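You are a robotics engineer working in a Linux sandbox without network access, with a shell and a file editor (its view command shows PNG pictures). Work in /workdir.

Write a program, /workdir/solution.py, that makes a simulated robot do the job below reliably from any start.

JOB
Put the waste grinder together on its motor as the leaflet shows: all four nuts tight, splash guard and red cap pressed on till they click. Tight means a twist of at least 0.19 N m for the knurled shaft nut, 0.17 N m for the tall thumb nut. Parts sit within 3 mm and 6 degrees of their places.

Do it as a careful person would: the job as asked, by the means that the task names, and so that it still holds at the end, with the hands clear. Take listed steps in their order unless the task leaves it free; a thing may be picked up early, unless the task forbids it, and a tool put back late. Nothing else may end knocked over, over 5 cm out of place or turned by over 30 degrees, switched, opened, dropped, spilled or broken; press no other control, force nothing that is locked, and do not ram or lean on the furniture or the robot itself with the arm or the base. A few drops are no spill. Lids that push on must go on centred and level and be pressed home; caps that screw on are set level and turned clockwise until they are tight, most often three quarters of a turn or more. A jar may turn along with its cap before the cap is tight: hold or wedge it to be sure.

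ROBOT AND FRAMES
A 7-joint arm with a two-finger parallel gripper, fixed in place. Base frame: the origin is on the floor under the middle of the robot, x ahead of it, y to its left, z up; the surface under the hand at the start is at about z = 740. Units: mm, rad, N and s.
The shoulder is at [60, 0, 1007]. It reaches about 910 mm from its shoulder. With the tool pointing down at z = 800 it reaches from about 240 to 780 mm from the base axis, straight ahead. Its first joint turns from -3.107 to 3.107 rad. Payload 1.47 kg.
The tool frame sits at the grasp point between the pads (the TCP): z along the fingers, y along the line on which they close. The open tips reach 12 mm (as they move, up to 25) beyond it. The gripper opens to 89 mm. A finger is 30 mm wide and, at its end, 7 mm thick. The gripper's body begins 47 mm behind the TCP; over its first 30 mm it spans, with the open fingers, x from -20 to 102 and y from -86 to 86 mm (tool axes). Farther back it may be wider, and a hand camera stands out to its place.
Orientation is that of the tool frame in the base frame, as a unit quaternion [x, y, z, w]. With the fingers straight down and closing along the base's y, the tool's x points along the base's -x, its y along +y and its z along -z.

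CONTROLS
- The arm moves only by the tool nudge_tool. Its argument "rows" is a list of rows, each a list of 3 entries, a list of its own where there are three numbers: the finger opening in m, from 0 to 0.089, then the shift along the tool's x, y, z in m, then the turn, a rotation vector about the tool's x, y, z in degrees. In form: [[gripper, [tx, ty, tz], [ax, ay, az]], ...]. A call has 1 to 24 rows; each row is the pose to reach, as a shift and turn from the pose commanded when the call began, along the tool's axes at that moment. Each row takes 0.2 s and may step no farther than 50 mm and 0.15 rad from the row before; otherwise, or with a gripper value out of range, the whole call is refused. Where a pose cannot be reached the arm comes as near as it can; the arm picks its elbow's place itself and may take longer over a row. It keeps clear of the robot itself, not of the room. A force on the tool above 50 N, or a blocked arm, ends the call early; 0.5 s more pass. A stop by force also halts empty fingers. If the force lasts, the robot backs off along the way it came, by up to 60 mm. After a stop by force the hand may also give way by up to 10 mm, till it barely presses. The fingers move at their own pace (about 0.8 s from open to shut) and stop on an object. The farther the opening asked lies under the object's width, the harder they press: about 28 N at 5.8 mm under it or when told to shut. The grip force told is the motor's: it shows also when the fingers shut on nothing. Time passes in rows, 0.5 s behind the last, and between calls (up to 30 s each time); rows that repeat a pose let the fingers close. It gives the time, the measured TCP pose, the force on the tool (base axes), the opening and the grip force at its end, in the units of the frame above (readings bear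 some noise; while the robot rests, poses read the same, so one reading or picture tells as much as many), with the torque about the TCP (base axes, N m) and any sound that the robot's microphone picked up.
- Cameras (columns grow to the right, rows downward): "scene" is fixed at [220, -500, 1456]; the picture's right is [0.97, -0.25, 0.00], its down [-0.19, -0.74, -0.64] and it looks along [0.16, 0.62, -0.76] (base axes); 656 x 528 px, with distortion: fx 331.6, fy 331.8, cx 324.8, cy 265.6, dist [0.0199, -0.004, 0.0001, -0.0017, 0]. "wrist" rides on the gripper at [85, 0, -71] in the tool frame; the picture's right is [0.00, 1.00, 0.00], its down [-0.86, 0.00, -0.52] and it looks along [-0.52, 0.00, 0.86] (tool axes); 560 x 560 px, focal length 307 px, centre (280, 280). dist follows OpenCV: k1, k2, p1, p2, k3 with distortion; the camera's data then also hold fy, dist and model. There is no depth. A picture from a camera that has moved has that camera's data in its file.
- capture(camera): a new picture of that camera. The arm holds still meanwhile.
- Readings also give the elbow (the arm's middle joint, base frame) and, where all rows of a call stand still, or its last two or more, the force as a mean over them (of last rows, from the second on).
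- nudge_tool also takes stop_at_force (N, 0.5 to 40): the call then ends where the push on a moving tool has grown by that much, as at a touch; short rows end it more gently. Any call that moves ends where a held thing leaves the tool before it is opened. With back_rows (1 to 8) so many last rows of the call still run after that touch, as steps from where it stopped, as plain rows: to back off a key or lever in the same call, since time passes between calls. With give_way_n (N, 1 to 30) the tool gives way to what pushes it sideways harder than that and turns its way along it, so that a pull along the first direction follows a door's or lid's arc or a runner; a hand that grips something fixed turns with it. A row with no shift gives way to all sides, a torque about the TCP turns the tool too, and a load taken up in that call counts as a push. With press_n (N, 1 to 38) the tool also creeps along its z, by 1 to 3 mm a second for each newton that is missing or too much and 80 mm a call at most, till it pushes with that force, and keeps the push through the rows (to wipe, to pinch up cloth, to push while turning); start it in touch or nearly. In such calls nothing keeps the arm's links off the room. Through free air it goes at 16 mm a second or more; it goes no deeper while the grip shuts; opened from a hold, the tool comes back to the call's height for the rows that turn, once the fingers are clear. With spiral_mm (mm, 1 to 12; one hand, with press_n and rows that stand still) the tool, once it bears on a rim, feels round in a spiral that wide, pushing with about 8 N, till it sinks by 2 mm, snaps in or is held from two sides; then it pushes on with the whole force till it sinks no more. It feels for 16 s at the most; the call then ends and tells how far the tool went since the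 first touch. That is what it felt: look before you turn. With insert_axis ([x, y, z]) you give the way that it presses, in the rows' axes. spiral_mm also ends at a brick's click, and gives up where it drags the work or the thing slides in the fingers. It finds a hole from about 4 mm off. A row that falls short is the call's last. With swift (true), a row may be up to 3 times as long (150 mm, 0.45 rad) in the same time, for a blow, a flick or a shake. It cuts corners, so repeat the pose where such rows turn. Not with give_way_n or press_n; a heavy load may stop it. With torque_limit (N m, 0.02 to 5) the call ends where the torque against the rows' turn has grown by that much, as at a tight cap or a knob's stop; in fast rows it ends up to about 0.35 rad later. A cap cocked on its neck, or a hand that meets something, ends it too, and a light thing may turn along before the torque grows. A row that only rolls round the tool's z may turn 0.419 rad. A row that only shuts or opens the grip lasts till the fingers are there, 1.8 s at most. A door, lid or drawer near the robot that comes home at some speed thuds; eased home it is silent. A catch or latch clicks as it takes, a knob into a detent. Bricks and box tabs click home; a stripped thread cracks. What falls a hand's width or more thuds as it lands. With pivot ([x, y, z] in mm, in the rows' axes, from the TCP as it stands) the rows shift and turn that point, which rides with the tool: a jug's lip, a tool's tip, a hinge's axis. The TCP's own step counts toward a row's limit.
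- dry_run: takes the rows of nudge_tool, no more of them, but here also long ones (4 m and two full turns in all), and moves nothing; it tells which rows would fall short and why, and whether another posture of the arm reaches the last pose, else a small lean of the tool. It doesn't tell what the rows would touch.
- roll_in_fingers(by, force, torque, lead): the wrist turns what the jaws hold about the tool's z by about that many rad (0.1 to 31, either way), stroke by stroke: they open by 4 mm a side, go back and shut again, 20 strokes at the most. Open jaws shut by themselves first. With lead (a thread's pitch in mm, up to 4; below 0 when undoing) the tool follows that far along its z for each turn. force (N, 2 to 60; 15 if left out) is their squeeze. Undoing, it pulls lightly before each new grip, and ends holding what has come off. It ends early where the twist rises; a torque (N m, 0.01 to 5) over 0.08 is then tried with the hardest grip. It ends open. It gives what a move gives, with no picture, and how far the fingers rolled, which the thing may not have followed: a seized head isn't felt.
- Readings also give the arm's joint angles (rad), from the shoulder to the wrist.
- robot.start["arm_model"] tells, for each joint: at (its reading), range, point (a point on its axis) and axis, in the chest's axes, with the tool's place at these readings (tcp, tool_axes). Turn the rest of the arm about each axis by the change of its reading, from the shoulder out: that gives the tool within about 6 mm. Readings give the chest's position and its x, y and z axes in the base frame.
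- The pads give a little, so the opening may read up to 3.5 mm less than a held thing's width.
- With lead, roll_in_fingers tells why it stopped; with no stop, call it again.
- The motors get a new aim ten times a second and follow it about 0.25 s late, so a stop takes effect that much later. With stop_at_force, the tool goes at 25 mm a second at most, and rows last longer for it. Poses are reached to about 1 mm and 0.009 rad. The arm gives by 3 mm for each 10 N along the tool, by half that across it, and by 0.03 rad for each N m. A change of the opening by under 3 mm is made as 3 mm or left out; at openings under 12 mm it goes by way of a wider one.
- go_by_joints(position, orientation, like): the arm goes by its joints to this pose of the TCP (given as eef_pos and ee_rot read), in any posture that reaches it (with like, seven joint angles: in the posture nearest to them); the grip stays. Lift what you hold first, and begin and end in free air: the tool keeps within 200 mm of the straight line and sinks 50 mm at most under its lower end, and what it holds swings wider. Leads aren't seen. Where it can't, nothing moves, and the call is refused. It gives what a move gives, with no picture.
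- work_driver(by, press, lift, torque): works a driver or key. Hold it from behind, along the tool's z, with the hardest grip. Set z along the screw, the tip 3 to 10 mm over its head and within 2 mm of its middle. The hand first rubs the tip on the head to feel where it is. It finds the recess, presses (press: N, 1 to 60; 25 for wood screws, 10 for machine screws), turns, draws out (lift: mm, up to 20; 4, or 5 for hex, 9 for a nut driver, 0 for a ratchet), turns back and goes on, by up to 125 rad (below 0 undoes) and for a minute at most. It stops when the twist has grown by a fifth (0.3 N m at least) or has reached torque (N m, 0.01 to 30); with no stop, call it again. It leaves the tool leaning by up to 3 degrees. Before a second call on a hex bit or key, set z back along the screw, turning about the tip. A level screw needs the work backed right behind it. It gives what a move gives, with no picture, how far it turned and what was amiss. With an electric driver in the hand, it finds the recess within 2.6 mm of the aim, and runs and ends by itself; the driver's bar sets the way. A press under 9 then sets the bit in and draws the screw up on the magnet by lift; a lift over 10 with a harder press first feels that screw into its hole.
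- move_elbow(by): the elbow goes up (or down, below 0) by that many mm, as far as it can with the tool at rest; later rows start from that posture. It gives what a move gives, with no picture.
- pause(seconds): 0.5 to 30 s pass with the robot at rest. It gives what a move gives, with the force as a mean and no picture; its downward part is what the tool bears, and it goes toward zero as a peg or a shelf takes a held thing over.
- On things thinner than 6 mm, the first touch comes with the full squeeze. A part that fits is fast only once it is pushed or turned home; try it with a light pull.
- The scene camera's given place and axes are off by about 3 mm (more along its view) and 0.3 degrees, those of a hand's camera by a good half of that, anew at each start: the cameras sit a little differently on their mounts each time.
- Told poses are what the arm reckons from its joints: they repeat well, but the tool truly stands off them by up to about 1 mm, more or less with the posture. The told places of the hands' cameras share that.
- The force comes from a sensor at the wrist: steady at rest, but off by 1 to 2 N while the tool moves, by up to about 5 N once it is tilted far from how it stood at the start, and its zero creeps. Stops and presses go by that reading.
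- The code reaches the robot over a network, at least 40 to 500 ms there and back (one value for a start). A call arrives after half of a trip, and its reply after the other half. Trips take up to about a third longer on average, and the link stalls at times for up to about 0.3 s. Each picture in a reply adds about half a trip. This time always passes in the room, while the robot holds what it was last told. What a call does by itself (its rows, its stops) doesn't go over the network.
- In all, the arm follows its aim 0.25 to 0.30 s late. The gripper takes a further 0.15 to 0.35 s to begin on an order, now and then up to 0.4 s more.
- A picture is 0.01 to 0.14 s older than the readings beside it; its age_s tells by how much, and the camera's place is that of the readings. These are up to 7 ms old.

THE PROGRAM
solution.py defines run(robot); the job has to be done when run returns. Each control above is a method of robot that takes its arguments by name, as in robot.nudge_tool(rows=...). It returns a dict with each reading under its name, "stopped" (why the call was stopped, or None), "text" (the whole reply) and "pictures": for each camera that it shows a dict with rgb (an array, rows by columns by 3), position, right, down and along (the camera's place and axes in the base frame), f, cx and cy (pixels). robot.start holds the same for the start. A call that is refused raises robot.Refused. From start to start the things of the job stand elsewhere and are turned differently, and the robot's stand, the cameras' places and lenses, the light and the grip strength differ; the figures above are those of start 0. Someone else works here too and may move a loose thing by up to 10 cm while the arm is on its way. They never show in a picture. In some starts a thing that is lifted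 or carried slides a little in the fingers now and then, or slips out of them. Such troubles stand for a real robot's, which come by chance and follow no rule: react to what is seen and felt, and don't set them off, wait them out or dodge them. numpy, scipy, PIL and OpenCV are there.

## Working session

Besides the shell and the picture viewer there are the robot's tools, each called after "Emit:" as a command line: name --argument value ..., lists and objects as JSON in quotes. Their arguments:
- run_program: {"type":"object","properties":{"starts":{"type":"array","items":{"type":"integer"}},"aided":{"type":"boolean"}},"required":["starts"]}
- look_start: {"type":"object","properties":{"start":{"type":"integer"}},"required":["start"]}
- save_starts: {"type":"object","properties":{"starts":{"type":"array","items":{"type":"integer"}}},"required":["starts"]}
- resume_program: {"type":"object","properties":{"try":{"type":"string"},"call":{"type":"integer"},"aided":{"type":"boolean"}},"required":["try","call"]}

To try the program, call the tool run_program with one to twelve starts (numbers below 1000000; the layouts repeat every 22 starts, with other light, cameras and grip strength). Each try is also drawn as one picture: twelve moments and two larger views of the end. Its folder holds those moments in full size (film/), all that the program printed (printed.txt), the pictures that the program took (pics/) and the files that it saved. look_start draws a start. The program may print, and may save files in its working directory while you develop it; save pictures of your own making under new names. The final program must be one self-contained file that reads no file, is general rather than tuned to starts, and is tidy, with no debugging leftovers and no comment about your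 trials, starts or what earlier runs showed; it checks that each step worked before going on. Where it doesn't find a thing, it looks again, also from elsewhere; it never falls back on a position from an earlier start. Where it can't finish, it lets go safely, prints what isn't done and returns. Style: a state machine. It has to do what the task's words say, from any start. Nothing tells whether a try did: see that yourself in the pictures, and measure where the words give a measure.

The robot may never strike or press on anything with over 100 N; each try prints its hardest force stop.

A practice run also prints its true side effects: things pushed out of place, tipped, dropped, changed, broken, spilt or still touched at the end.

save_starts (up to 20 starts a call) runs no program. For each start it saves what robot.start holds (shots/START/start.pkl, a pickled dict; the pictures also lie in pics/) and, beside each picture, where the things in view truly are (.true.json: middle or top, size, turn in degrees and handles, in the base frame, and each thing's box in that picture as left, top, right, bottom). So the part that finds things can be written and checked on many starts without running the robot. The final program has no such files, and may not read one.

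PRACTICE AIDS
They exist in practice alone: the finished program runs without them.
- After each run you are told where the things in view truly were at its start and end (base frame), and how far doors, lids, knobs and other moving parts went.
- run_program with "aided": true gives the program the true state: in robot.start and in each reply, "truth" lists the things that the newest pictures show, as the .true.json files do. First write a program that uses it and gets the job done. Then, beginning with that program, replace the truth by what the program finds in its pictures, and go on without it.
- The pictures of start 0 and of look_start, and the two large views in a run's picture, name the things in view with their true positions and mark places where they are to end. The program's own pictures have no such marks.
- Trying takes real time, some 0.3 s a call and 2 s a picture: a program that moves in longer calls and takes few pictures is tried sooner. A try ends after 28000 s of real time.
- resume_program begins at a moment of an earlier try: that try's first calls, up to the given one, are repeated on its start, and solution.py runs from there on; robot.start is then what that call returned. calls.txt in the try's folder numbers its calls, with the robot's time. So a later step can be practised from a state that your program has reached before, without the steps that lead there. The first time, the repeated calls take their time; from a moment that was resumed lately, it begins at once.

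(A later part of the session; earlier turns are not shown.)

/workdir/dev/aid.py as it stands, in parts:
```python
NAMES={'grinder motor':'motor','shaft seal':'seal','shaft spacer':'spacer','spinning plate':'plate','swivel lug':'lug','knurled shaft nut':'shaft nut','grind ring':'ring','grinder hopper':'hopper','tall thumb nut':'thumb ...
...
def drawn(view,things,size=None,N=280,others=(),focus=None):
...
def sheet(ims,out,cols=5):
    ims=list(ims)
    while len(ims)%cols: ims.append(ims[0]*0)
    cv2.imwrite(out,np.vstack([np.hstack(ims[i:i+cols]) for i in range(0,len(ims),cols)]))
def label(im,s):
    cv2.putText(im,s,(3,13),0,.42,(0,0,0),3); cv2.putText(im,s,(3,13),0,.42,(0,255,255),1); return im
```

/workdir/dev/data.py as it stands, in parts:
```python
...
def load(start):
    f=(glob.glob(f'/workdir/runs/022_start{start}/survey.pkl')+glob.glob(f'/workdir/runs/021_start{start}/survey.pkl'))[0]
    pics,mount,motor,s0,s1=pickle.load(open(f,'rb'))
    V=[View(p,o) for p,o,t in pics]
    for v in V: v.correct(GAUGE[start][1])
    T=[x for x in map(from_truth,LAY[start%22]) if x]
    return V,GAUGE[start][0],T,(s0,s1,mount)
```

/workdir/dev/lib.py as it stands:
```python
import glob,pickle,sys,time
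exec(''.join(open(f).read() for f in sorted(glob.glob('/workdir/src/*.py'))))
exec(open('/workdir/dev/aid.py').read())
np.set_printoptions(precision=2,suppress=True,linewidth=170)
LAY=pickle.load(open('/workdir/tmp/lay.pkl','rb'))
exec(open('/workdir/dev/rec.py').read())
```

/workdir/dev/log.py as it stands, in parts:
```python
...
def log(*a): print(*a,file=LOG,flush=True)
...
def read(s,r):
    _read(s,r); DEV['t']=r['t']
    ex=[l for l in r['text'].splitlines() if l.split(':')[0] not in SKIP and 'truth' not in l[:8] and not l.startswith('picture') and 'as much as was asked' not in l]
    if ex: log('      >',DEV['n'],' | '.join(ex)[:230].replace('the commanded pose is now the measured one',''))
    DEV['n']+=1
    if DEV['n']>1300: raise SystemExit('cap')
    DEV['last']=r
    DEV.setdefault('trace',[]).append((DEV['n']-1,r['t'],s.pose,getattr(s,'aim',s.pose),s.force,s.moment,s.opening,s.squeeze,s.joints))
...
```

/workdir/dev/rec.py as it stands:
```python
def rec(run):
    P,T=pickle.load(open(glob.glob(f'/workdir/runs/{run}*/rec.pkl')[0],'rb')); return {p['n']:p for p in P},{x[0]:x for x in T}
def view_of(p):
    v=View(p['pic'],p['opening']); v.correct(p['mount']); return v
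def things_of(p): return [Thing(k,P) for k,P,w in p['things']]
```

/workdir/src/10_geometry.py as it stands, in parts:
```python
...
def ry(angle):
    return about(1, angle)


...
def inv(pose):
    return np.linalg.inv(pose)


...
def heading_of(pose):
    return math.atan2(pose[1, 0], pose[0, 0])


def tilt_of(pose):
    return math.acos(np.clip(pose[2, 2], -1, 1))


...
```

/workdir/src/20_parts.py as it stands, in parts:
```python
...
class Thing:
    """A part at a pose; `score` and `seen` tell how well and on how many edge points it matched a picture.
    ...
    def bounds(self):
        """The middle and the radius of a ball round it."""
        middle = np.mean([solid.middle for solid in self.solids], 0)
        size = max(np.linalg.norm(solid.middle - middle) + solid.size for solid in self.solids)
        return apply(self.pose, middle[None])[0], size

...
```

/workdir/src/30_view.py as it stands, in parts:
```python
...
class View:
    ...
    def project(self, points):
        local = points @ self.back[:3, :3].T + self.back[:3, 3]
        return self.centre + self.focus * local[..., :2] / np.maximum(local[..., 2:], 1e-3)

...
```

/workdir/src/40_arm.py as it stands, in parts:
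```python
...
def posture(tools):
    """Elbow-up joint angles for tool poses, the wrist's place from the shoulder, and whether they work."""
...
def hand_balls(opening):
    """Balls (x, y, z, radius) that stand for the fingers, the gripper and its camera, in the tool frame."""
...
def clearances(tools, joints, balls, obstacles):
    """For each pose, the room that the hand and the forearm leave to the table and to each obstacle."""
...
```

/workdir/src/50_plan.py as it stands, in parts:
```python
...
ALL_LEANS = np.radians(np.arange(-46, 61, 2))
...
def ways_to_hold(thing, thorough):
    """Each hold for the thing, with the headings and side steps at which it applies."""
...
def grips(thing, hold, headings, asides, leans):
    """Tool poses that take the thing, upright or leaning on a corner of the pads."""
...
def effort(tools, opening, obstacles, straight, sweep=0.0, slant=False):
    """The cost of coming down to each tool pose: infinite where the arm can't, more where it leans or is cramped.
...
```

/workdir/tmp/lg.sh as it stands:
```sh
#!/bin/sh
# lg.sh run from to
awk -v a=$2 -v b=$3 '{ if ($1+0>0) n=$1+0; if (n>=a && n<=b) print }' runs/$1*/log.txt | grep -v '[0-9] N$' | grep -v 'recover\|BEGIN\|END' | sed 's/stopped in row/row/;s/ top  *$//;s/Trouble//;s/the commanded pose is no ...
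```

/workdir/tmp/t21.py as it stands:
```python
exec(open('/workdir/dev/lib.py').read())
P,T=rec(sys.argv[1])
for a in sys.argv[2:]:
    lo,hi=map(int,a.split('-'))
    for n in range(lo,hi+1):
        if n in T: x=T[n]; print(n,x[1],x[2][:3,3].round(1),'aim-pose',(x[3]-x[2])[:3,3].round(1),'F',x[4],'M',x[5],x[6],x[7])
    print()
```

```bash
cd /workdir; cat > tmp/u7.py <<'E'
exec(open('/workdir/dev/lib.py').read())
import re,os
for d in sorted(glob.glob(sys.argv[1])):
    if not os.path.exists(d+'/rec.pkl'): continue
    P,T=pickle.load(open(d+'/rec.pkl','rb')); T={x[0]:x for x in T}
    L=open(d+'/log.txt').read().splitlines()
    ev=[int(l.split()[1]) for l in L if 'left the tool' in l and l.strip().startswith('>')]
    G=[p for p in P if p['state']=='grip']
    print(d[-7:],'grips',len(G))
    for n in ev:
        g=[p for p in G if p['n']<n][-1]; x=T[n]
        if g['target'][0] in('guard','cap') and x[2][2,3]>900 and n-g['n']>8: continue
        nx=[p for p in P if p['n']>n and p['state']=='survey'][:9]
        seen={}
        for p in nx:
            for t in p['truth'] or []:
                if NAMES.get(t['name'])==g['target'][0]: seen[tuple(t['centre'])]=t.get('tilt')
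        print('   ',n,g['target'][0],'from',g['target'][1][:2,3].round(),'stop at',(x[2]-g['tool'])[:3,3].round(),'lean %d'%math.degrees(math.acos(-g['tool'][2,2])),'now',[(list(map(int,k)),v) for k,v in seen.items()])
E
python3 tmp/u7.py 'runs/02[67]_*'
```

```text
start44 grips 18
    227 ring from [ 673. -250.] stop at [-0. -0. 84.] lean 0 now [([671, -252, 760], 0)]
    258 ring from [ 672. -252.] stop at [-1.  0. 89.] lean 0 now [([672, -255, 760], 0)]
start46 grips 17
start47 grips 2
start48 grips 5
start45 grips 21
start49 grips 18
start51 grips 16
start57 grips 23
    247 hopper from [283. 581.] stop at [ -0.  -0. 159.] lean 0 now [([308, 624, 781], 0)]
    638 cap from [526. 115.] stop at [ -0.  -0. 164.] lean 0 now [([747, 108, 749], 0)]
start59 grips 17
    176 lug from [ 339. -338.] stop at [-19. -39. 181.] lean 6 now [([303, -386, 746], 0), ([322, -367, 746], 0)]
    209 lug from [ 327. -364.] stop at [ -1.   1. 125.] lean 30 now [([303, -386, 746], 0), ([356, -395, 746], 0)]
    336 shaft nut from [ 237. -475.] stop at [ -1.   0. 178.] lean 0 now [([262, -476, 748], 0)]
    384 shaft nut from [ 236. -476.] stop at [  1.  -1. 133.] lean 0 now [([237, -477, 748], 0)]
start60 grips 13
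    396 thumb nut from [259. 409.] stop at [ -0.   0. 208.] lean 0 now [([150, 104, 56], 83), ([477, 548, 888], 0), ([417, 342, 750], 82)]
start62 grips 16
start64 grips 8
    137 lug from [169. 439.] stop at [ -0.  -0. 178.] lean 0 now [([394, 445, 870], 0), ([130, 474, 745], 180)]
    187 lug from [128. 477.] stop at [  0.   1. 137.] lean 0 now [([394, 445, 870], 0), ([-705, -284, 5], 180)]
start65 grips 22
    145 lug from [436. 111.] stop at [ -0.  -0. 138.] lean 4 now [([545, 187, 870], 0), ([429, 160, 746], 0)]
start70 grips 19
```

```bash
cd /workdir; cat > tmp/lh.sh <<'E'
#!/bin/sh
# short log: only plans, troubles, replans, surveys and big errors
tmp/lg.sh $1 $2 $3 | grep 'plan\|TROUBLE\|REPLAN\|survey\|give' | sed 's/hop[0-9]* //;s/rin[0-9]* //;s/gua[0-9]* //;s/ open [0-9.]* sq.*//;s/plan == //;s/ top .* REPLAN/ REPLAN/;s/stopped in row//;s/the held thing left the tool;/slip/' | cut -c1-130
E
chmod +x tmp/lh.sh; tmp/lh.sh 027_start57 0 900 | head -60
```

```text
 15 survey pla68 hol59 thu66 thu61 thu61 sea76 cap63 sha71 spa73 lug66 lug62 lack [] (43s)
 33 seal -> motor cost 6.0 lean 0 j7 2.0 
 52 spacer -> motor cost 6.0 lean -8 j7 -0.9 
 71 plate -> motor cost 4.8 lean 0 j7 0.4 
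 90 lug -> plate cost 9.3 lean 0 j7 -2.8 
 109 lug -> plate cost 11.0 lean -8 j7 1.6 
 128 shaft nut -> motor cost 4.8 lean 0 j7 -0.1 
 218 ring -> motor cost 5.7 lean 0 j7 0.1 
 237 hopper -> motor cost 2.3 lean 0 j7 0.1 
 247 carry TROUBLE ('stopped while lifting: row 7: slip ')
 248 survey hol59 thu66 thu61 thu61 cap63 lack [] (5s)
 266 hopper -> motor cost 2.3 lean 0 j7 0.0 
 284 thumb nut -> holder cost 8.5 lean 0 j7 -2.8 
 305 thumb nut -> motor cost 2.4 lean 0 j7 -0.0 
 388 thumb nut -> holder cost 11.2 lean 0 j7 0.7 
 407 thumb nut -> motor cost 3.2 lean 0 j7 -0.0 
 493 cap -> table cost -7.4 lean 0 j7 -0.3 (9s)
 512 cap -> table cost -7.4 lean 0 j7 -0.1 (8s)
 531 cap -> table cost -7.4 lean 0 j7 -0.0 (9s)
 550 cap -> table cost -7.4 lean 0 j7 -0.1 (8s)
 569 cap -> table cost -7.4 lean 0 j7 -0.0 (8s)
 588 cap -> table cost -7.4 lean 0 j7 -0.1 (7s)
 607 cap -> table cost -7.4 lean 0 j7 -0.1 (9s)
 626 cap -> table cost -7.4 lean 0 j7 -0.0 (8s)
 636 carry TROUBLE ('the cap met something on its way down')
 640 survey hol59 thu61 lack ['cap'] (6s)
 677 guard -> table cost -6.3 lean 0 j7 -0.0 (11s)
 695 survey hol59 thu61 lack ['cap'] (7s)
 733 guard -> table cost -6.3 lean 0 j7 0.0 (15s)
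 751 give_up 
```

```bash
cd /workdir; tmp/lh.sh 027_start59 80 900 | head -50
```

```text
 88 thumb nut -> table cost -2.0 lean 9 j7 -1.0 (4s)
 108 seal -> motor cost 5.5 lean 0 j7 1.1 
 127 spacer -> motor cost 5.7 lean -8 j7 -0.3 
 146 plate -> motor cost 4.8 lean 0 j7 -0.7 
 165 lug -> table cost -4.9 lean -6 j7 -2.8 (6s)
 175 carry TROUBLE ('stopped on the way: slip ')
 178 survey hol69 thu69 thu67 cap78 sha67 lug70 thu33 lug67 lack [] (7s)
 197 lug -> plate cost 14.2 lean -29 j7 0.8 
 197 approach 0.43/86 off 1.6 ERR[6.5 11.5 -0.5] yaw4.3 REPLAN 
 200 lug -> plate cost 14.1 lean -29 j7 0.8 
 209 carry TROUBLE ('stopped while lifting: row 6: slip ')
 211 survey hol69 thu69 thu67 cap78 sha67 thu33 lug66 lug62 lack [] (6s)
 230 lug -> table cost -2.4 lean -6 j7 2.7 e 
 248 lug -> plate cost 13.0 lean 8 j7 -1.6 
 267 thumb nut -> table cost 1.5 lean -31 j7 1.5 
 287 shaft nut -> table cost -7.2 lean 0 j7 -0.1 (8s)
 306 shaft nut -> table cost -7.2 lean 0 j7 -0.2 (9s)
 325 shaft nut -> table cost -7.2 lean 0 j7 -0.2 (9s)
 335 carry TROUBLE ('the shaft nut is not in the fingers')
 336 survey TROUBLE ('stopped on the way: row 1: slip ')
 338 survey hol69 thu67 cap78 thu33 lug62 thu56 sha68 lack [] 
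 356 shaft nut -> table cost -7.0 lean 0 j7 0.9 (9s)
 374 shaft nut -> table cost -7.1 lean 0 j7 0.6 (9s)
 384 carry TROUBLE ('stopped while lifting: row 6: slip ')
 386 survey hol69 thu67 cap78 thu33 lug62 thu56 sha67 lack [] (4s)
 405 shaft nut -> table cost -6.8 lean 0 j7 1.4 (9s)
 423 shaft nut -> table cost -6.8 lean 0 j7 -0.9 (10s)
 442 shaft nut -> table cost -6.8 lean 0 j7 -0.9 (10s)
 461 give_up 
```

```bash
cd /workdir; cat > tmp/u8.py <<'E'
exec(open('/workdir/dev/lib.py').read())
P,T=rec('027_start57')
ims=[]
S=[p for p in P.values() if p['state']=='survey' and p['n']<40]
p=[p for p in P.values() if p['n']>493][0]; th=things_of(p)
nut=[t for t in th if t.kind=='thumb nut' and t.lying][0]; hol=[t for t in th if t.kind=='holder'][0]
print(math.degrees(tilt_of(nut.pose)),(inv(hol.pose)@nut.pose)[:3,2:].T,[x for x in LAY[13] if 'thumb' in x['name']][0])
for q in P.values():
    v=view_of(q); uv=v.project(nut.bounds[0][None])[0]
    if q['n']<420 and 30<uv.min() and uv.max()<500 and np.linalg.norm(v.eye-nut.bounds[0])<420: ims.append((np.linalg.norm(v.eye-nut.bounds[0]),label(drawn(v,[nut],size=60*300/np.linalg.norm(v.eye-nut.bounds[0]),N=300),str(q['n']))))
ims.sort(key=lambda x:x[0]); sheet([x[1] for x in ims[:5]],'tmp/a.png',5)
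obs=[t for t in th if t is not nut]
for hold,headings,asides in ways_to_hold(nut,True):
    tools=grips(nut,hold,headings,asides,ALL_LEANS); j,_,good=posture(tools); tools=tools[good]; j=j[good]
    r=clearances(tools,j,hand_balls(hold.width+hold.gap),obs+[nut]); m=r.min(1); 
    for k in np.argsort(-m)[:2]:
        print(hold.bite,hold.roll,'room %.1f head %d lean %d'%(m[k],math.degrees(heading_of(tools[k]@ry(math.pi))),math.degrees(math.asin(tools[k][2,0]))),[(n,round(float(v),1)) for n,v in zip(['table','col']+[o.kind for o in obs+[nut]],r[k]) if v<8], effort(tools[k:k+1],hold.width+hold.gap,obs+[nut],15))
E
python3 tmp/u8.py
```

```text
81.9999734149697 [[ -0.22   0.97   0.14]
 [ 33.87 -58.76   6.93]] {'name': 'tall thumb nut', 'centre': [417.0, 139.0, 755.0], 'size': [25.0, 25.0, 54.0], 'yaw': 72.0, 'tilt': 71, 'foot_top_z': [735.0, 776.0], 'box': [359, 217, 379, 233]}
9.5 0.0 room -1.7 head 70 lean 14 [('table', 5.0), ('holder', -1.7)] [inf]
9.5 0.0 room -1.7 head -109 lean -14 [('table', 5.0), ('holder', -1.7)] [inf]
5 0 room 0.6 head 70 lean 2 [('holder', 0.6), ('thumb nut', 5.5)] [inf]
5 0 room 0.6 head -109 lean -2 [('holder', 0.6), ('thumb nut', 5.5)] [inf]
5 0.26 room -3.7 head 68 lean 15 [('table', 2.8), ('holder', -3.7), ('thumb nut', 5.5)] [inf]
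5 0.26 room -3.7 head -111 lean -15 [('table', 2.8), ('holder', -3.7), ('thumb nut', 5.5)] [inf]
5 -0.26 room -1.5 head -101 lean -34 [('table', 2.7), ('holder', -1.5), ('thumb nut', 5.5)] [inf]
5 -0.26 room -1.5 head 78 lean 34 [('table', 2.7), ('holder', -1.5), ('thumb nut', 5.5)] [inf]
```

View /workdir/tmp/a.png

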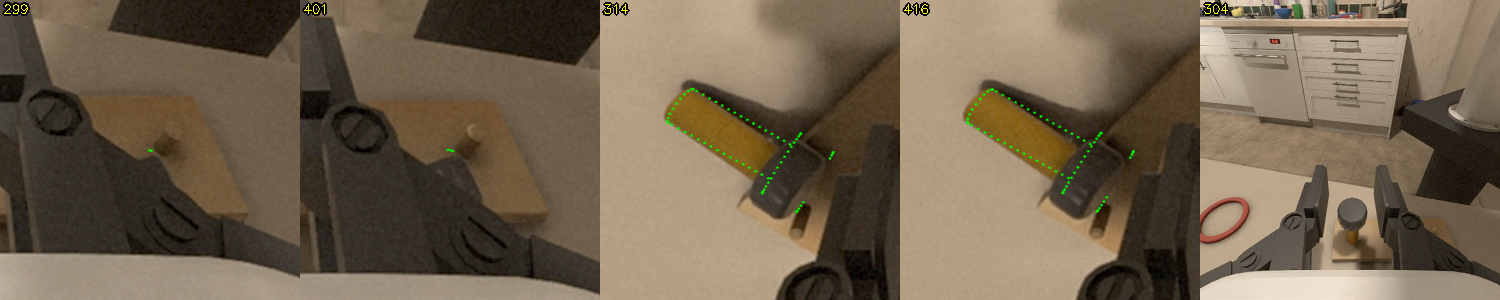

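```bash
cd /workdir; tmp/lg.sh 027_start45 33 420 | grep -v 'survey\|grip open\|touch\|^ *>' | awk '/spacer|lug|ring/{p=1} /seal|plate ->|shaft nut|hopper/{p=0} p' | cut -c1-165 | sed 's/hand.*\] ERR\(.*\) | base/ERR\1 | base/'| head -60
```

```text
 51 plan == spacer -> table cost 7.3 lean 45 j7 1.5 s 
 51 approach 0.81/59 off 0.9 ERR[-0.2 -0.3 0.0]
 66 align hand 0.83 1.4 [0 -0.1 -1.3 -0.3 -0.5 -0.1] ERR[0.6 0.4 -0.4] 
 68 seat n1 over 0.3 dxy [-0.3 -0.1] F [-0.3 -0.2 -0.3] 
 71 check 0.88/61 [-1.2 -0.4 0 ] ERR[-0.3 -0.0 0.0] 
 72 plan == spacer -> motor cost 5.8 lean 7 j7 -0.1 
 72 approach 0.79/72 off 0.7 ERR[0.3 -0.3 0.0]
 85 align ERR[-0.4 0.1 -0.1] | base 0.56/492 [-0.1 -0.3 0 ] ERR[0.4 -0.4 0.0] yaw-0.0 
 87 seat n1 over 0.2 dxy [0.1 0.2] F [0 -0.3 0 ] 
 90 check 0.72/49 [-0.4 0.2 0 ] ERR[-0.2 0.5 0.0] 
 110 plan == lug -> plate cost 8.4 lean 0 j7 -0.7 
 110 approach 0.72/78 off 1.3 ERR[0.4 -0.2 -0.5] yaw0.4
 123 align ERR[0.5 -0.4 -0.3] yaw-0.2 | base 0.51/147 [-0.6 0.1 0.5] ERR[0.1 0.2 0.2] yaw-87.5 
 125 seat TROUBLE ('the lug does not go onto its seat') open 16.1 sq 27.7 F [-0.6 -0.8 3.3]
 152 plan == lug -> plate cost 16.8 lean -16 j7 -0.7 
 152 approach 0.73/67 off 1.9 ERR[0.6 0.5 -0.5] yaw-0.8
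 164 align ERR[0.6 0.1 -0.7] yaw0.4 | base 0.43/229 [-0.2 0.1 0.2] ERR[0.1 -0.1 0.2] yaw-87.3 
 166 seat n1 over -1.6 dxy [0.2 -0.5] F [-0.1 -0.1 0.8] 
 169 check 0.73/50 [-1. -0.4 -0.8] ERR[-0.4 -0.2 0.5] yaw0.7 
 170 plan == lug -> plate cost 8.5 lean 0 j7 -0.7 
 170 approach 0.70/77 off 0.3 ERR[0.6 -0.2 -0.5] yaw-0.9
 183 align ERR[0.2 0.6 -0.5] tilt1 yaw-1.2 | base 0.62/129 [0.1 -0.1 0.2] ERR[0.1 0.1 0.2] yaw-86.1 
 185 seat n1 over -0.4 dxy [-0.2 0.6] F [-0.5 -0.5 1. ] 
 188 check 0.75/63 [0.2 0.7 0.6] ERR[-1.0 -0.0 0.5] yaw-1.1 
 277 plan == ring -> motor cost 10.2 lean 23 j7 -0.7 
 277 approach 0.62/226 off 0.9 ERR[0.4 -0.4 -0.0]
 290 align ERR[1.4 -2.8 -0.2] | base 0.75/278 [0.4 -0.2 -0.1] ERR[0.8 -0.0 -0.0] yaw-0.2 
 292 seat TROUBLE ('the ring does not go onto its seat') open 4.5 sq 26.5 F [-0.5 0.3 -0.8]
 327 plan == ring -> motor cost 10.3 lean 23 j7 -0.7 
 327 approach 0.62/227 off 1.4 ERR[0.4 -0.7 0.0]
 339 align ERR[1.4 -0.9 5.3] tilt7 | base 0.64/250 [-0.4 0.9 -1.1] ERR[-0.4 0.0 0.0] yaw-1.2 
 341 seat TROUBLE ('the ring does not go onto its seat') open 3.8 sq 25.9 F [0.1 -1.2 -0.9]
 376 plan == ring -> motor cost 10.4 lean 22 j7 0.7 
 376 approach 0.63/228 off 0.4 ERR[0.5 -0.3 -0.0]
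 388 align ERR[-1.5 1.2 4.9] tilt6 | base 0.63/240 [0.2 -1.2 0.6] ERR[0.5 -0.6 -0.0] yaw-0.6 
 390 seat TROUBLE ('the ring does not go onto its seat') open 4.9 sq 26.1 F [0.8 1.7 -2.9]
```

```bash
cd /workdir; tmp/lg.sh 027_start45 420 460 | grep -v survey | cut -c1-170 | head -8; grep -h 'align' runs/027_start45/log.txt | sed -n '8,11p' | cut -c1-130; python3 tmp/t21.py 027_start45 123-128 290-299 | cut -c1-130; cat > tmp/u9.py <<'E'
exec(open('/workdir/dev/lib.py').read())
ims=[]
for a in sys.argv[1:]:
    r,ns=a.split(':'); P,T=rec(r)
    for n in map(int,ns.split(',')):
        p=P[min(P,key=lambda k:abs(k-n))]; v=view_of(p); th=[]
        if p['held']: th.append(Thing(p['held'][0],p['tool']@p['held'][1]))
        elif p['target']: th.append(Thing(*p['target'][:2]))
        if p['state']=='align': th+=[t for t in things_of(p) if t.kind==p['target'][3]]
        ims.append(label(drawn(v,th,others=th,N=380),'%s %d %s'%(r[-2:],p['n'],p['state'])))
sheet(ims,'tmp/a.png',min(5,len(ims)))
E
python3 tmp/u9.py 027_start45:123,164,285,290,339
```

```text
 425 plan == ring -> motor cost 10.4 lean 23 j7 0.7 
 425 approach 0.53/227 off 0.8 ERR[1.3 0.4 -0.0]
 430 grip open 4.9 sq 26.1 79 ERR[-3.7 0.6 -0.0] tilt1 
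 437 align hand 0.45 1.9 [-0.2 0.2 -0.5 -1.3 -0.2 -0.2] ERR[-2.0 0.6 0.3] tilt2 | base 0.71/255 [0.1 0.9 0.2] ERR[-0.2 0.2 0.0] yaw-0.4 
 > 442 the tool went since the first touch: [1.4, 0.1, -1.5]
 439 seat n6 over 1.9 dxy [-0.2 1.2] F [-1.6 -3.4 0 ] 
 447 check 0.75/172 [-0.9 0.8 0 ] ERR[0.1 -1.0 -0.0] 
 448 plan == hopper -> motor cost 3.7 lean 7 j7 -0.4 
 202 align    hand 0.84 1.2 [-0.8  0.2  0.7 -0.1  0.2 -0. ] ERR[-0.1 0.5 -0.3] | base 0.68/376 [0.2 0.  0. ] ERR[0.4 0.1 -0.0] yaw
 290 align    hand 0.62 2.0 [-0.   0.5  0.7 -0.5  1.1 -0.1] ERR[1.4 -2.8 -0.2] | base 0.75/278 [ 0.4 -0.2 -0.1] ERR[0.8 -0.0 -0.0]
 339 align    hand 0.32 2.7 [-0.7  0.   0.8 -1.3  0.8 -0.2] ERR[1.4 -0.9 5.3] tilt7 | base 0.64/250 [-0.4  0.9 -1.1] ERR[-0.4 0.0 
 388 align    hand 0.35 1.7 [-1.1  0.2 -0.2  1.   0.   0.1] ERR[-1.5 1.2 4.9] tilt6 | base 0.63/240 [ 0.2 -1.2  0.6] ERR[0.5 -0.6 
124 250.1 [432. 547. 914.] aim-pose [0.1 1.3 0.1] F [-0.6 -0.7 -1. ] M [ 0.09 -0.09  0.01] 16.1 27.7
125 252.1 [432.9 547.2 890.5] aim-pose [-0.7  0.4 23.6] F [-0.6 -0.8  3.3] M [ 0.04 -0.06  0.  ] 16.1 27.7
126 253.8 [431.7 547.3 945.3] aim-pose [  0.5   0.3 -58.1] F [-0.3 -0.3 -0.5] M [ 0.05 -0.05  0.01] 16.1 28.2
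127 256.4 [318.  363.7 945.3] aim-pose [114.2 183.9  -0.2] F [-0.3 -0.2 -0.5] M [ 0.02 -0.04  0.  ] 16.1 28.4
128 263.6 [317.3 363.4 787.5] aim-pose [  0.4   0.3 157.6] F [-0.2 -0.2 -0.5] M [ 0.03 -0.03  0.01] 16.1 27.7

291 567.3 [409.  496.  952.6] aim-pose [ 0.4 -0.5 -0.2] F [-0.1 -0.1 -3.2] M [-0.05  0.11  0.  ] 5.2 27.1
292 570.6 [409.4 494.8 902.5] aim-pose [ 0.   0.7 49.9] F [ 0.2 -0.4 -3.4] M [0.   0.14 0.  ] 4.9 26.5
293 572.7 [409.5 495.5 900.3] aim-pose [-0.1 -0.7  2.2] F [-0.4 -0.1 -2.2] M [0.07 0.13 0.01] 4.5 26.5
294 574.0 [409.3 495.4 900.2] aim-pose [0.2 0.1 0.1] F [-0.5 -0.5 -2. ] M [0.1  0.12 0.02] 4.5 26.4
295 591.5 [406.2 496.4 898.5] aim-pose [ 3.1 -1.   1.7] F [-1.4 -9.4  5.2] M [-0.07  0.16 -0.19] 4.9 26.7
296 592.6 [406.2 496.5 898.5] aim-pose [ 0.  -0.1  0. ] F [-1.2 -9.   3.9] M [-0.08  0.15 -0.2 ] 4.9 26.4
297 594.0 [406.1 495.7 898.3] aim-pose [0.1 0.7 1.2] F [-0.5 -1.3 -1.1] M [0.02 0.16 0.01] 4.5 26.3
298 611.5 [405.8 495.2 898.5] aim-pose [ 0.3  0.5 -0.2] F [0.1 0.1 3.5] M [0.25 0.21 0.01] 4.5 25.6
299 613.1 [406.  495.3 898.5] aim-pose [-0.2 -0.1  0. ] F [0.4 0.6 2.9] M [ 0.24  0.15 -0.02] 4.5 26.1
```

View /workdir/tmp/a.png

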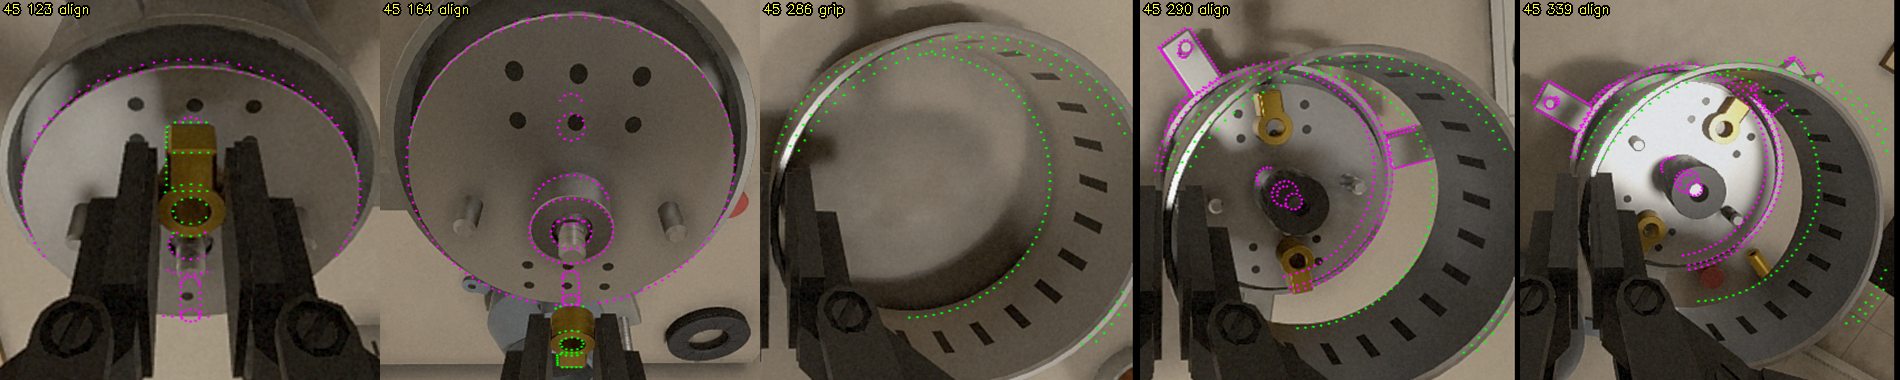

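```bash
cd /workdir; f(){ tmp/lg.sh $1 $2 $3 | grep -v 'survey\|grip open\|^ *>' | sed 's/hand.*\] ERR\(.*\) | base/ERR\1 | base/' | cut -c1-150; }; grep -h TROUBLE runs/027_start{49,62,65}/log.txt | cut -c1-90; f 027_start49 88 225 | head -30; echo; f 027_start62 50 62
```

```text
 104 seat     TROUBLE Trouble('the lug does not go onto its seat') open 16.1 sq 27.7 F [-0
 145 seat     TROUBLE Trouble('the lug does not go onto its seat') open 16.1 sq 27.7 F [-1
  57 grip     TROUBLE Trouble('the spacer is not in the fingers') open 0.0 sq 20.8 F [ 0.3
 115 grip     TROUBLE Trouble('the fingers met something by the lug') open 38.8 sq 0.0 F [
 145 carry    TROUBLE Trouble('stopped while lifting: stopped in row 7: the held thing lef
 474 seat     TROUBLE Trouble('the thumb nut does not go onto its seat') open 24.8 sq 27.9
 88 check 0.67/196 [-0.5 -0.9 0.3] ERR[-0.4 -0.4 0.2] yaw0.4 
 89 plan == lug -> plate cost 8.5 lean 0 j7 0.0 
 89 approach 0.73/78 off 2.1 ERR[-0.5 0.3 -0.5] yaw0.5
 102 align ERR[-0.6 0.5 -0.1] yaw-0.7 | base 0.65/148 [0.8 -0.6 -0.5] ERR[-0.6 0.6 0.2] yaw-0.1 
 104 seat TROUBLE ('the lug does not go onto its seat') open 16.1 sq 27.7 F [-0.9 -0.8 4.3]
 131 plan == lug -> plate cost 16.8 lean 16 j7 0.2 
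 131 approach 0.72/80 off 0.9 ERR[-1.2 0.9 -0.5] yaw-0.3
 143 align ERR[-0.4 -0.2 -0.5] yaw-0.1 | base 0.73/137 [-0.7 0.3 -0.7] ERR[-0.2 0.8 0.2] yaw0.3 
 145 seat TROUBLE ('the lug does not go onto its seat') open 16.1 sq 27.7 F [-1.2 -0.7 3.6]
 172 plan == lug -> plate cost 23.5 lean -16 j7 0.1 
 172 approach 0.19/80 off 4.2 ERR[-51.2 37.8 -0.5] yaw-73.6 top lug12 lug18 lug6 lug17 REPLAN 
 196 plan == lug -> plate cost 23.5 lean -15 j7 0.2 
 196 approach 0.74/76 off 1.2 ERR[0.6 -0.4 -0.5] yaw1.0
 209 align ERR[-0.8 0.3 0.4] yaw0.3 | base 0.64/141 [-0.1 0.1 -0.2] ERR[-0.3 0.7 0.2] yaw0.1 
 211 seat n1 over -1.3 dxy [0.6 -0.3] F [0.1 -0.4 1. ] 
 214 check 0.73/63 [-0.1 -0.2 0.5] ERR[-0.1 0.3 0.5] yaw0.1 
 215 plan == lug -> plate cost 9.1 lean 0 j7 -0.2 
 215 approach 0.74/69 off 2.4 ERR[0.5 0.1 -0.5] yaw-0.1

 50 check 0.69/66 [0.3 -0.4 0 ] ERR[0.9 0.1 0.5] 
 51 plan == spacer -> motor cost 10.1 lean -23 j7 1.8 
 51 approach 0.65/69 off 2.3 ERR[-0.3 -1.2 0.0]
 57 grip TROUBLE ('the spacer is not in the fingers') open 0.0 sq 20.8 F [0.3 0.1 -0.1]
```

```bash
cd /workdir; cat > tmp/tr.py <<'E'
exec(open('/workdir/dev/lib.py').read())
P,T=rec(sys.argv[1])
for a in sys.argv[2:]:
    lo,hi=map(int,a.split('-'))
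    print(' | '.join('%d z%.1f F%s'%(n,T[n][2][2,3],str(T[n][4].round(0).astype(int)).replace('  ',' ')) for n in range(lo,hi+1) if n in T))
E
python3 tmp/tr.py 027_start49 103-106 144-147 210-212; grep -A1 -h '^ *> 10[45] \|^ *> 14[56] ' runs/027_start49/log.txt | grep '>' | cut -c1-120; python3 tmp/tr.py 027_start65 113-117 472-484; tmp/lg.sh 027_start65 105 116| cut -c1-150; tmp/lg.sh 027_start65 455 475 | grep -v '^ *>' | cut -c1-170;  python3 tmp/u9.py 027_start62:56 027_start65:114,472; grep -h -o 'yaw[-0-9.]*' <(grep 'base\|check' runs/027_start65/log.txt) | tr '\n' ' '
```

```text
103 z915.3 F[0 0 0] | 104 z891.4 F[-1 -1 4] | 105 z945.6 F[ 0 0 -1] | 106 z946.1 F[0 0 0]
144 z917.5 F[0 0 0] | 145 z893.5 F[-1 -1 4] | 146 z948.8 F[0 0 0] | 147 z948.7 F[0 0 0]
210 z916.9 F[ 0 0 -1] | 211 z893.7 F[0 0 1] | 212 z893.8 F[1 0 0]
113 z802.9 F[0 0 0] | 115 z782.7 F[0 0 0] | 116 z770.6 F[0 0 5] | 117 z943.8 F[0 0 0]
473 z822.3 F[-1 -1 -2] | 474 z815.4 F[ 0 -1 -2] | 475 z811.4 F[-1 -1 -2] | 476 z812.0 F[ 0 -1 -2] | 477 z802.9 F[ 0 -1 -2] | 478 z803.8 F[ 0 -1 -2] | 479 z799.4 F[-1 -1 -2] | 480 z1017.1 F[-1 -1 -2] | 481 z919.9 F[ 0 -2 -1] | 482 z997.2 F[ 0 -1 0] | 483 z789.4 F[ 0 -1 0] | 484 z772.7 F[ 0 -1 0]
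 105 seat n1 over -2.4 dxy [0.5 -0.3] F [0.4 0 1. ] 
 108 check 0.75/52 [-0.3 -0.6 -0.8] ERR[-1.0 -0.2 0.5] yaw1.4 
 109 plan == lug -> table cost -1.8 lean -2 j7 -2.9 e 
 109 approach 0.68/82 off 1.4 ERR[-0.5 0.8 -0.5] yaw1.6
 115 grip TROUBLE ('the fingers met something by the lug') open 38.8 sq 0.0 F [-0.5 -0.4 5.4]
 457 check 0.53/64 [0.6 -0.5 0 ] ERR[0.2 0.1 -1.2] 
 458 plan == thumb nut -> holder cost 11.7 lean 0 j7 -2.1 
 458 approach 0.63/154 off 8.4 ERR[-0.1 -1.0 -0.2] tilt82 top thu39 thu26 
 464 grip open 25.2 sq 28.3 27 ERR[0.0 -1.0 -0.2] tilt82 
 472 align hand 0.81 1.8 [-1.7 -0.2 0.3 0.1 0.3 0.3] ERR[-0.8 -0.5 -0.5] tilt5 | base 0.74/39 [0.2 -1.3 -0.1] ERR[1.2 0.4 0.0] yaw-0.7 
 474 seat TROUBLE ('the thumb nut does not go onto its seat') open 24.8 sq 27.9 F [-0.6 -1.4 -1.7]
yaw-0.0 yaw0.0 yaw-1.1 yaw0.3 yaw-1.0 yaw1.0 yaw-1.6 yaw1.4 yaw1.4 yaw0.4 yaw1.2 yaw0.2 yaw0.6 yaw-0.3 yaw-0.0 yaw0.1 yaw-0.0 yaw-0.1 yaw-0.2 yaw-0.7 yaw-1.1 yaw0.2 yaw0.3 yaw0.4 yaw-0.9 yaw-0.2 
```

View /workdir/tmp/a.png

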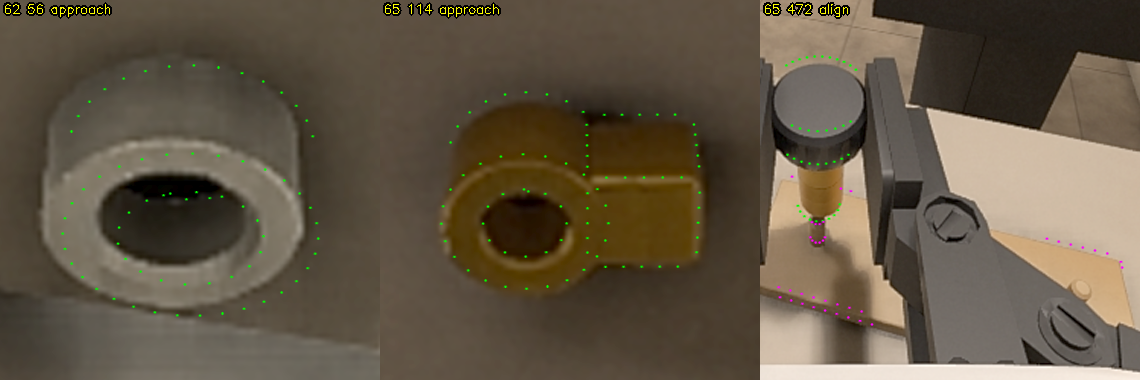

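```bash
cd /workdir; cat > tmp/hist.py <<'E'
exec(open('/workdir/dev/lib.py').read())
P,T=rec(sys.argv[1]); last=None; o=[]
for n,p in P.items():
    c=[(tuple(map(int,t['centre'])),int(t['yaw']),t.get('tilt')) for t in p['truth'] or [] if NAMES.get(t['name'])==sys.argv[2]]
    if c and c!=last: o.append('%d:%s'%(n,' '.join('%s,%d,%s'%x for x in c).replace(', ',','))); last=c
print(' '.join(o)[:700])
E
python3 tmp/hist.py 027_start62 spacer; python3 tmp/hist.py 027_start65 motor; python3 tmp/hist.py 027_start70 plate; python3 tmp/hist.py 027_start49 plate; grep -h tighten runs/027_start65/log.txt | cut -c1-60,150-260; grep -ho 'maxF.*' runs/027*/log.txt | tr '\n' ' '; cat > tmp/u2.py <<'E'
exec(open('/workdir/dev/lib.py').read())
P,T=rec('027_start65'); x=T[116]; p=P[114]; th=things_of(p)
r=clearances(x[2][None],x[8][None],hand_balls(x[6]),th)[0]
print([(t.kind,round(float(v),1)) for t,v in zip(th,r[2:]) if v<12],r[0],x[2][:3,:3].T@x[5],(inv(x[2])@p['target'][1])[:3,3])
cv2.imwrite('tmp/a.png',np.hstack([drawn(view_of(P[k]),things_of(P[k])[:-3],size='all',N=500) for k in (112,114)]))
E
python3 tmp/u2.py
```

```text
4:(312,558,745),-112,0 63:(280,501,745),-117,0 93:(494,251,902),-117,0 98:(493,250,857),-117,0 244:(493,251,857),-120,0 602:(494,251,857),-120,0
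11:(557,150,814),-90,0 70:(558,150,814),-90,0 490:(560,147,814),-85,0
4:(470,66,748),0,0 109:(493,249,906),90,0 114:(493,250,870),90,0 158:(493,250,870),89,0 177:(493,250,870),92,0 191:(493,250,870),91,0 319:(493,250,870),84,0 742:(493,250,870),85,0
4:(675,315,748),-32,0 79:(675,315,749),-32,0 83:(525,455,906),-45,0 88:(526,455,870),-45,0 114:(526,454,870),-46,0 214:(526,454,870),-47,0 233:(526,455,870),-47,0 342:(526,454,870),-51,0 509:(526,454,870),-52,0 618:(526,454,870),-51,0 759:(526,453,870),-51,0
     tighten 0.34 turns 6.07 range -1.4 1.4 Mz [0.01 0.04 0.
     tighten 0.31 turns 6.07 range -1.4 1.4 Mz [0.03 0.   0.
     tighten 0.32 turns 6.09 range -1.4 1.4 Mz [0.04 0.01 0.
     tighten 0.29 turns 6.09 range -1.4 1.4 Mz [0.04 0.   0.
maxF 5 maxF 6 maxF 4 maxF 4 maxF 5 maxF 5 maxF 8 maxF 8 maxF 4 maxF 4 maxF 5 maxF 4 maxF 5 maxF 4 maxF 4 maxF 3 maxF 7 maxF 4 maxF 4 maxF 5 maxF 4 maxF 4 maxF 4 maxF 5 maxF 5 maxF 5 maxF 6 maxF 5 maxF 4 maxF 6 [('lug', 6.2), ('motor', 7.5), ('plate', 5.1)] 5.500020371754886 [-0.08 -0.28 -0.02] [ 2.82 -5.42 30.46]
```

View /workdir/tmp/a.png

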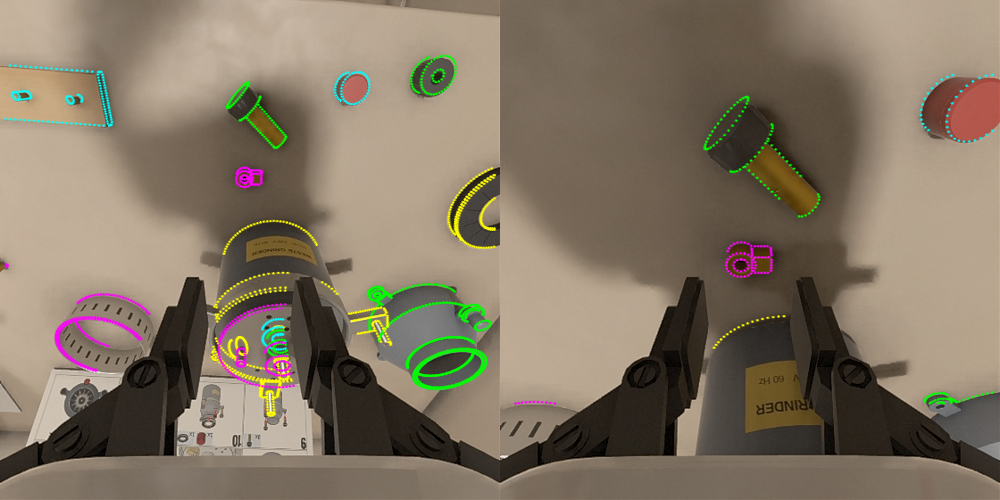

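```bash
cd /workdir && ls && wc -l src/*
```

```text
build.sh
dev
pics
runs
shots
solution.py
src
start0
tmp
  185 src/10_geometry.py
   87 src/20_parts.py
  197 src/30_view.py
  176 src/35_find.py
  171 src/40_arm.py
  178 src/50_plan.py
   76 src/60_hand.py
  157 src/70_look.py
  393 src/80_job.py
 1620 total
```

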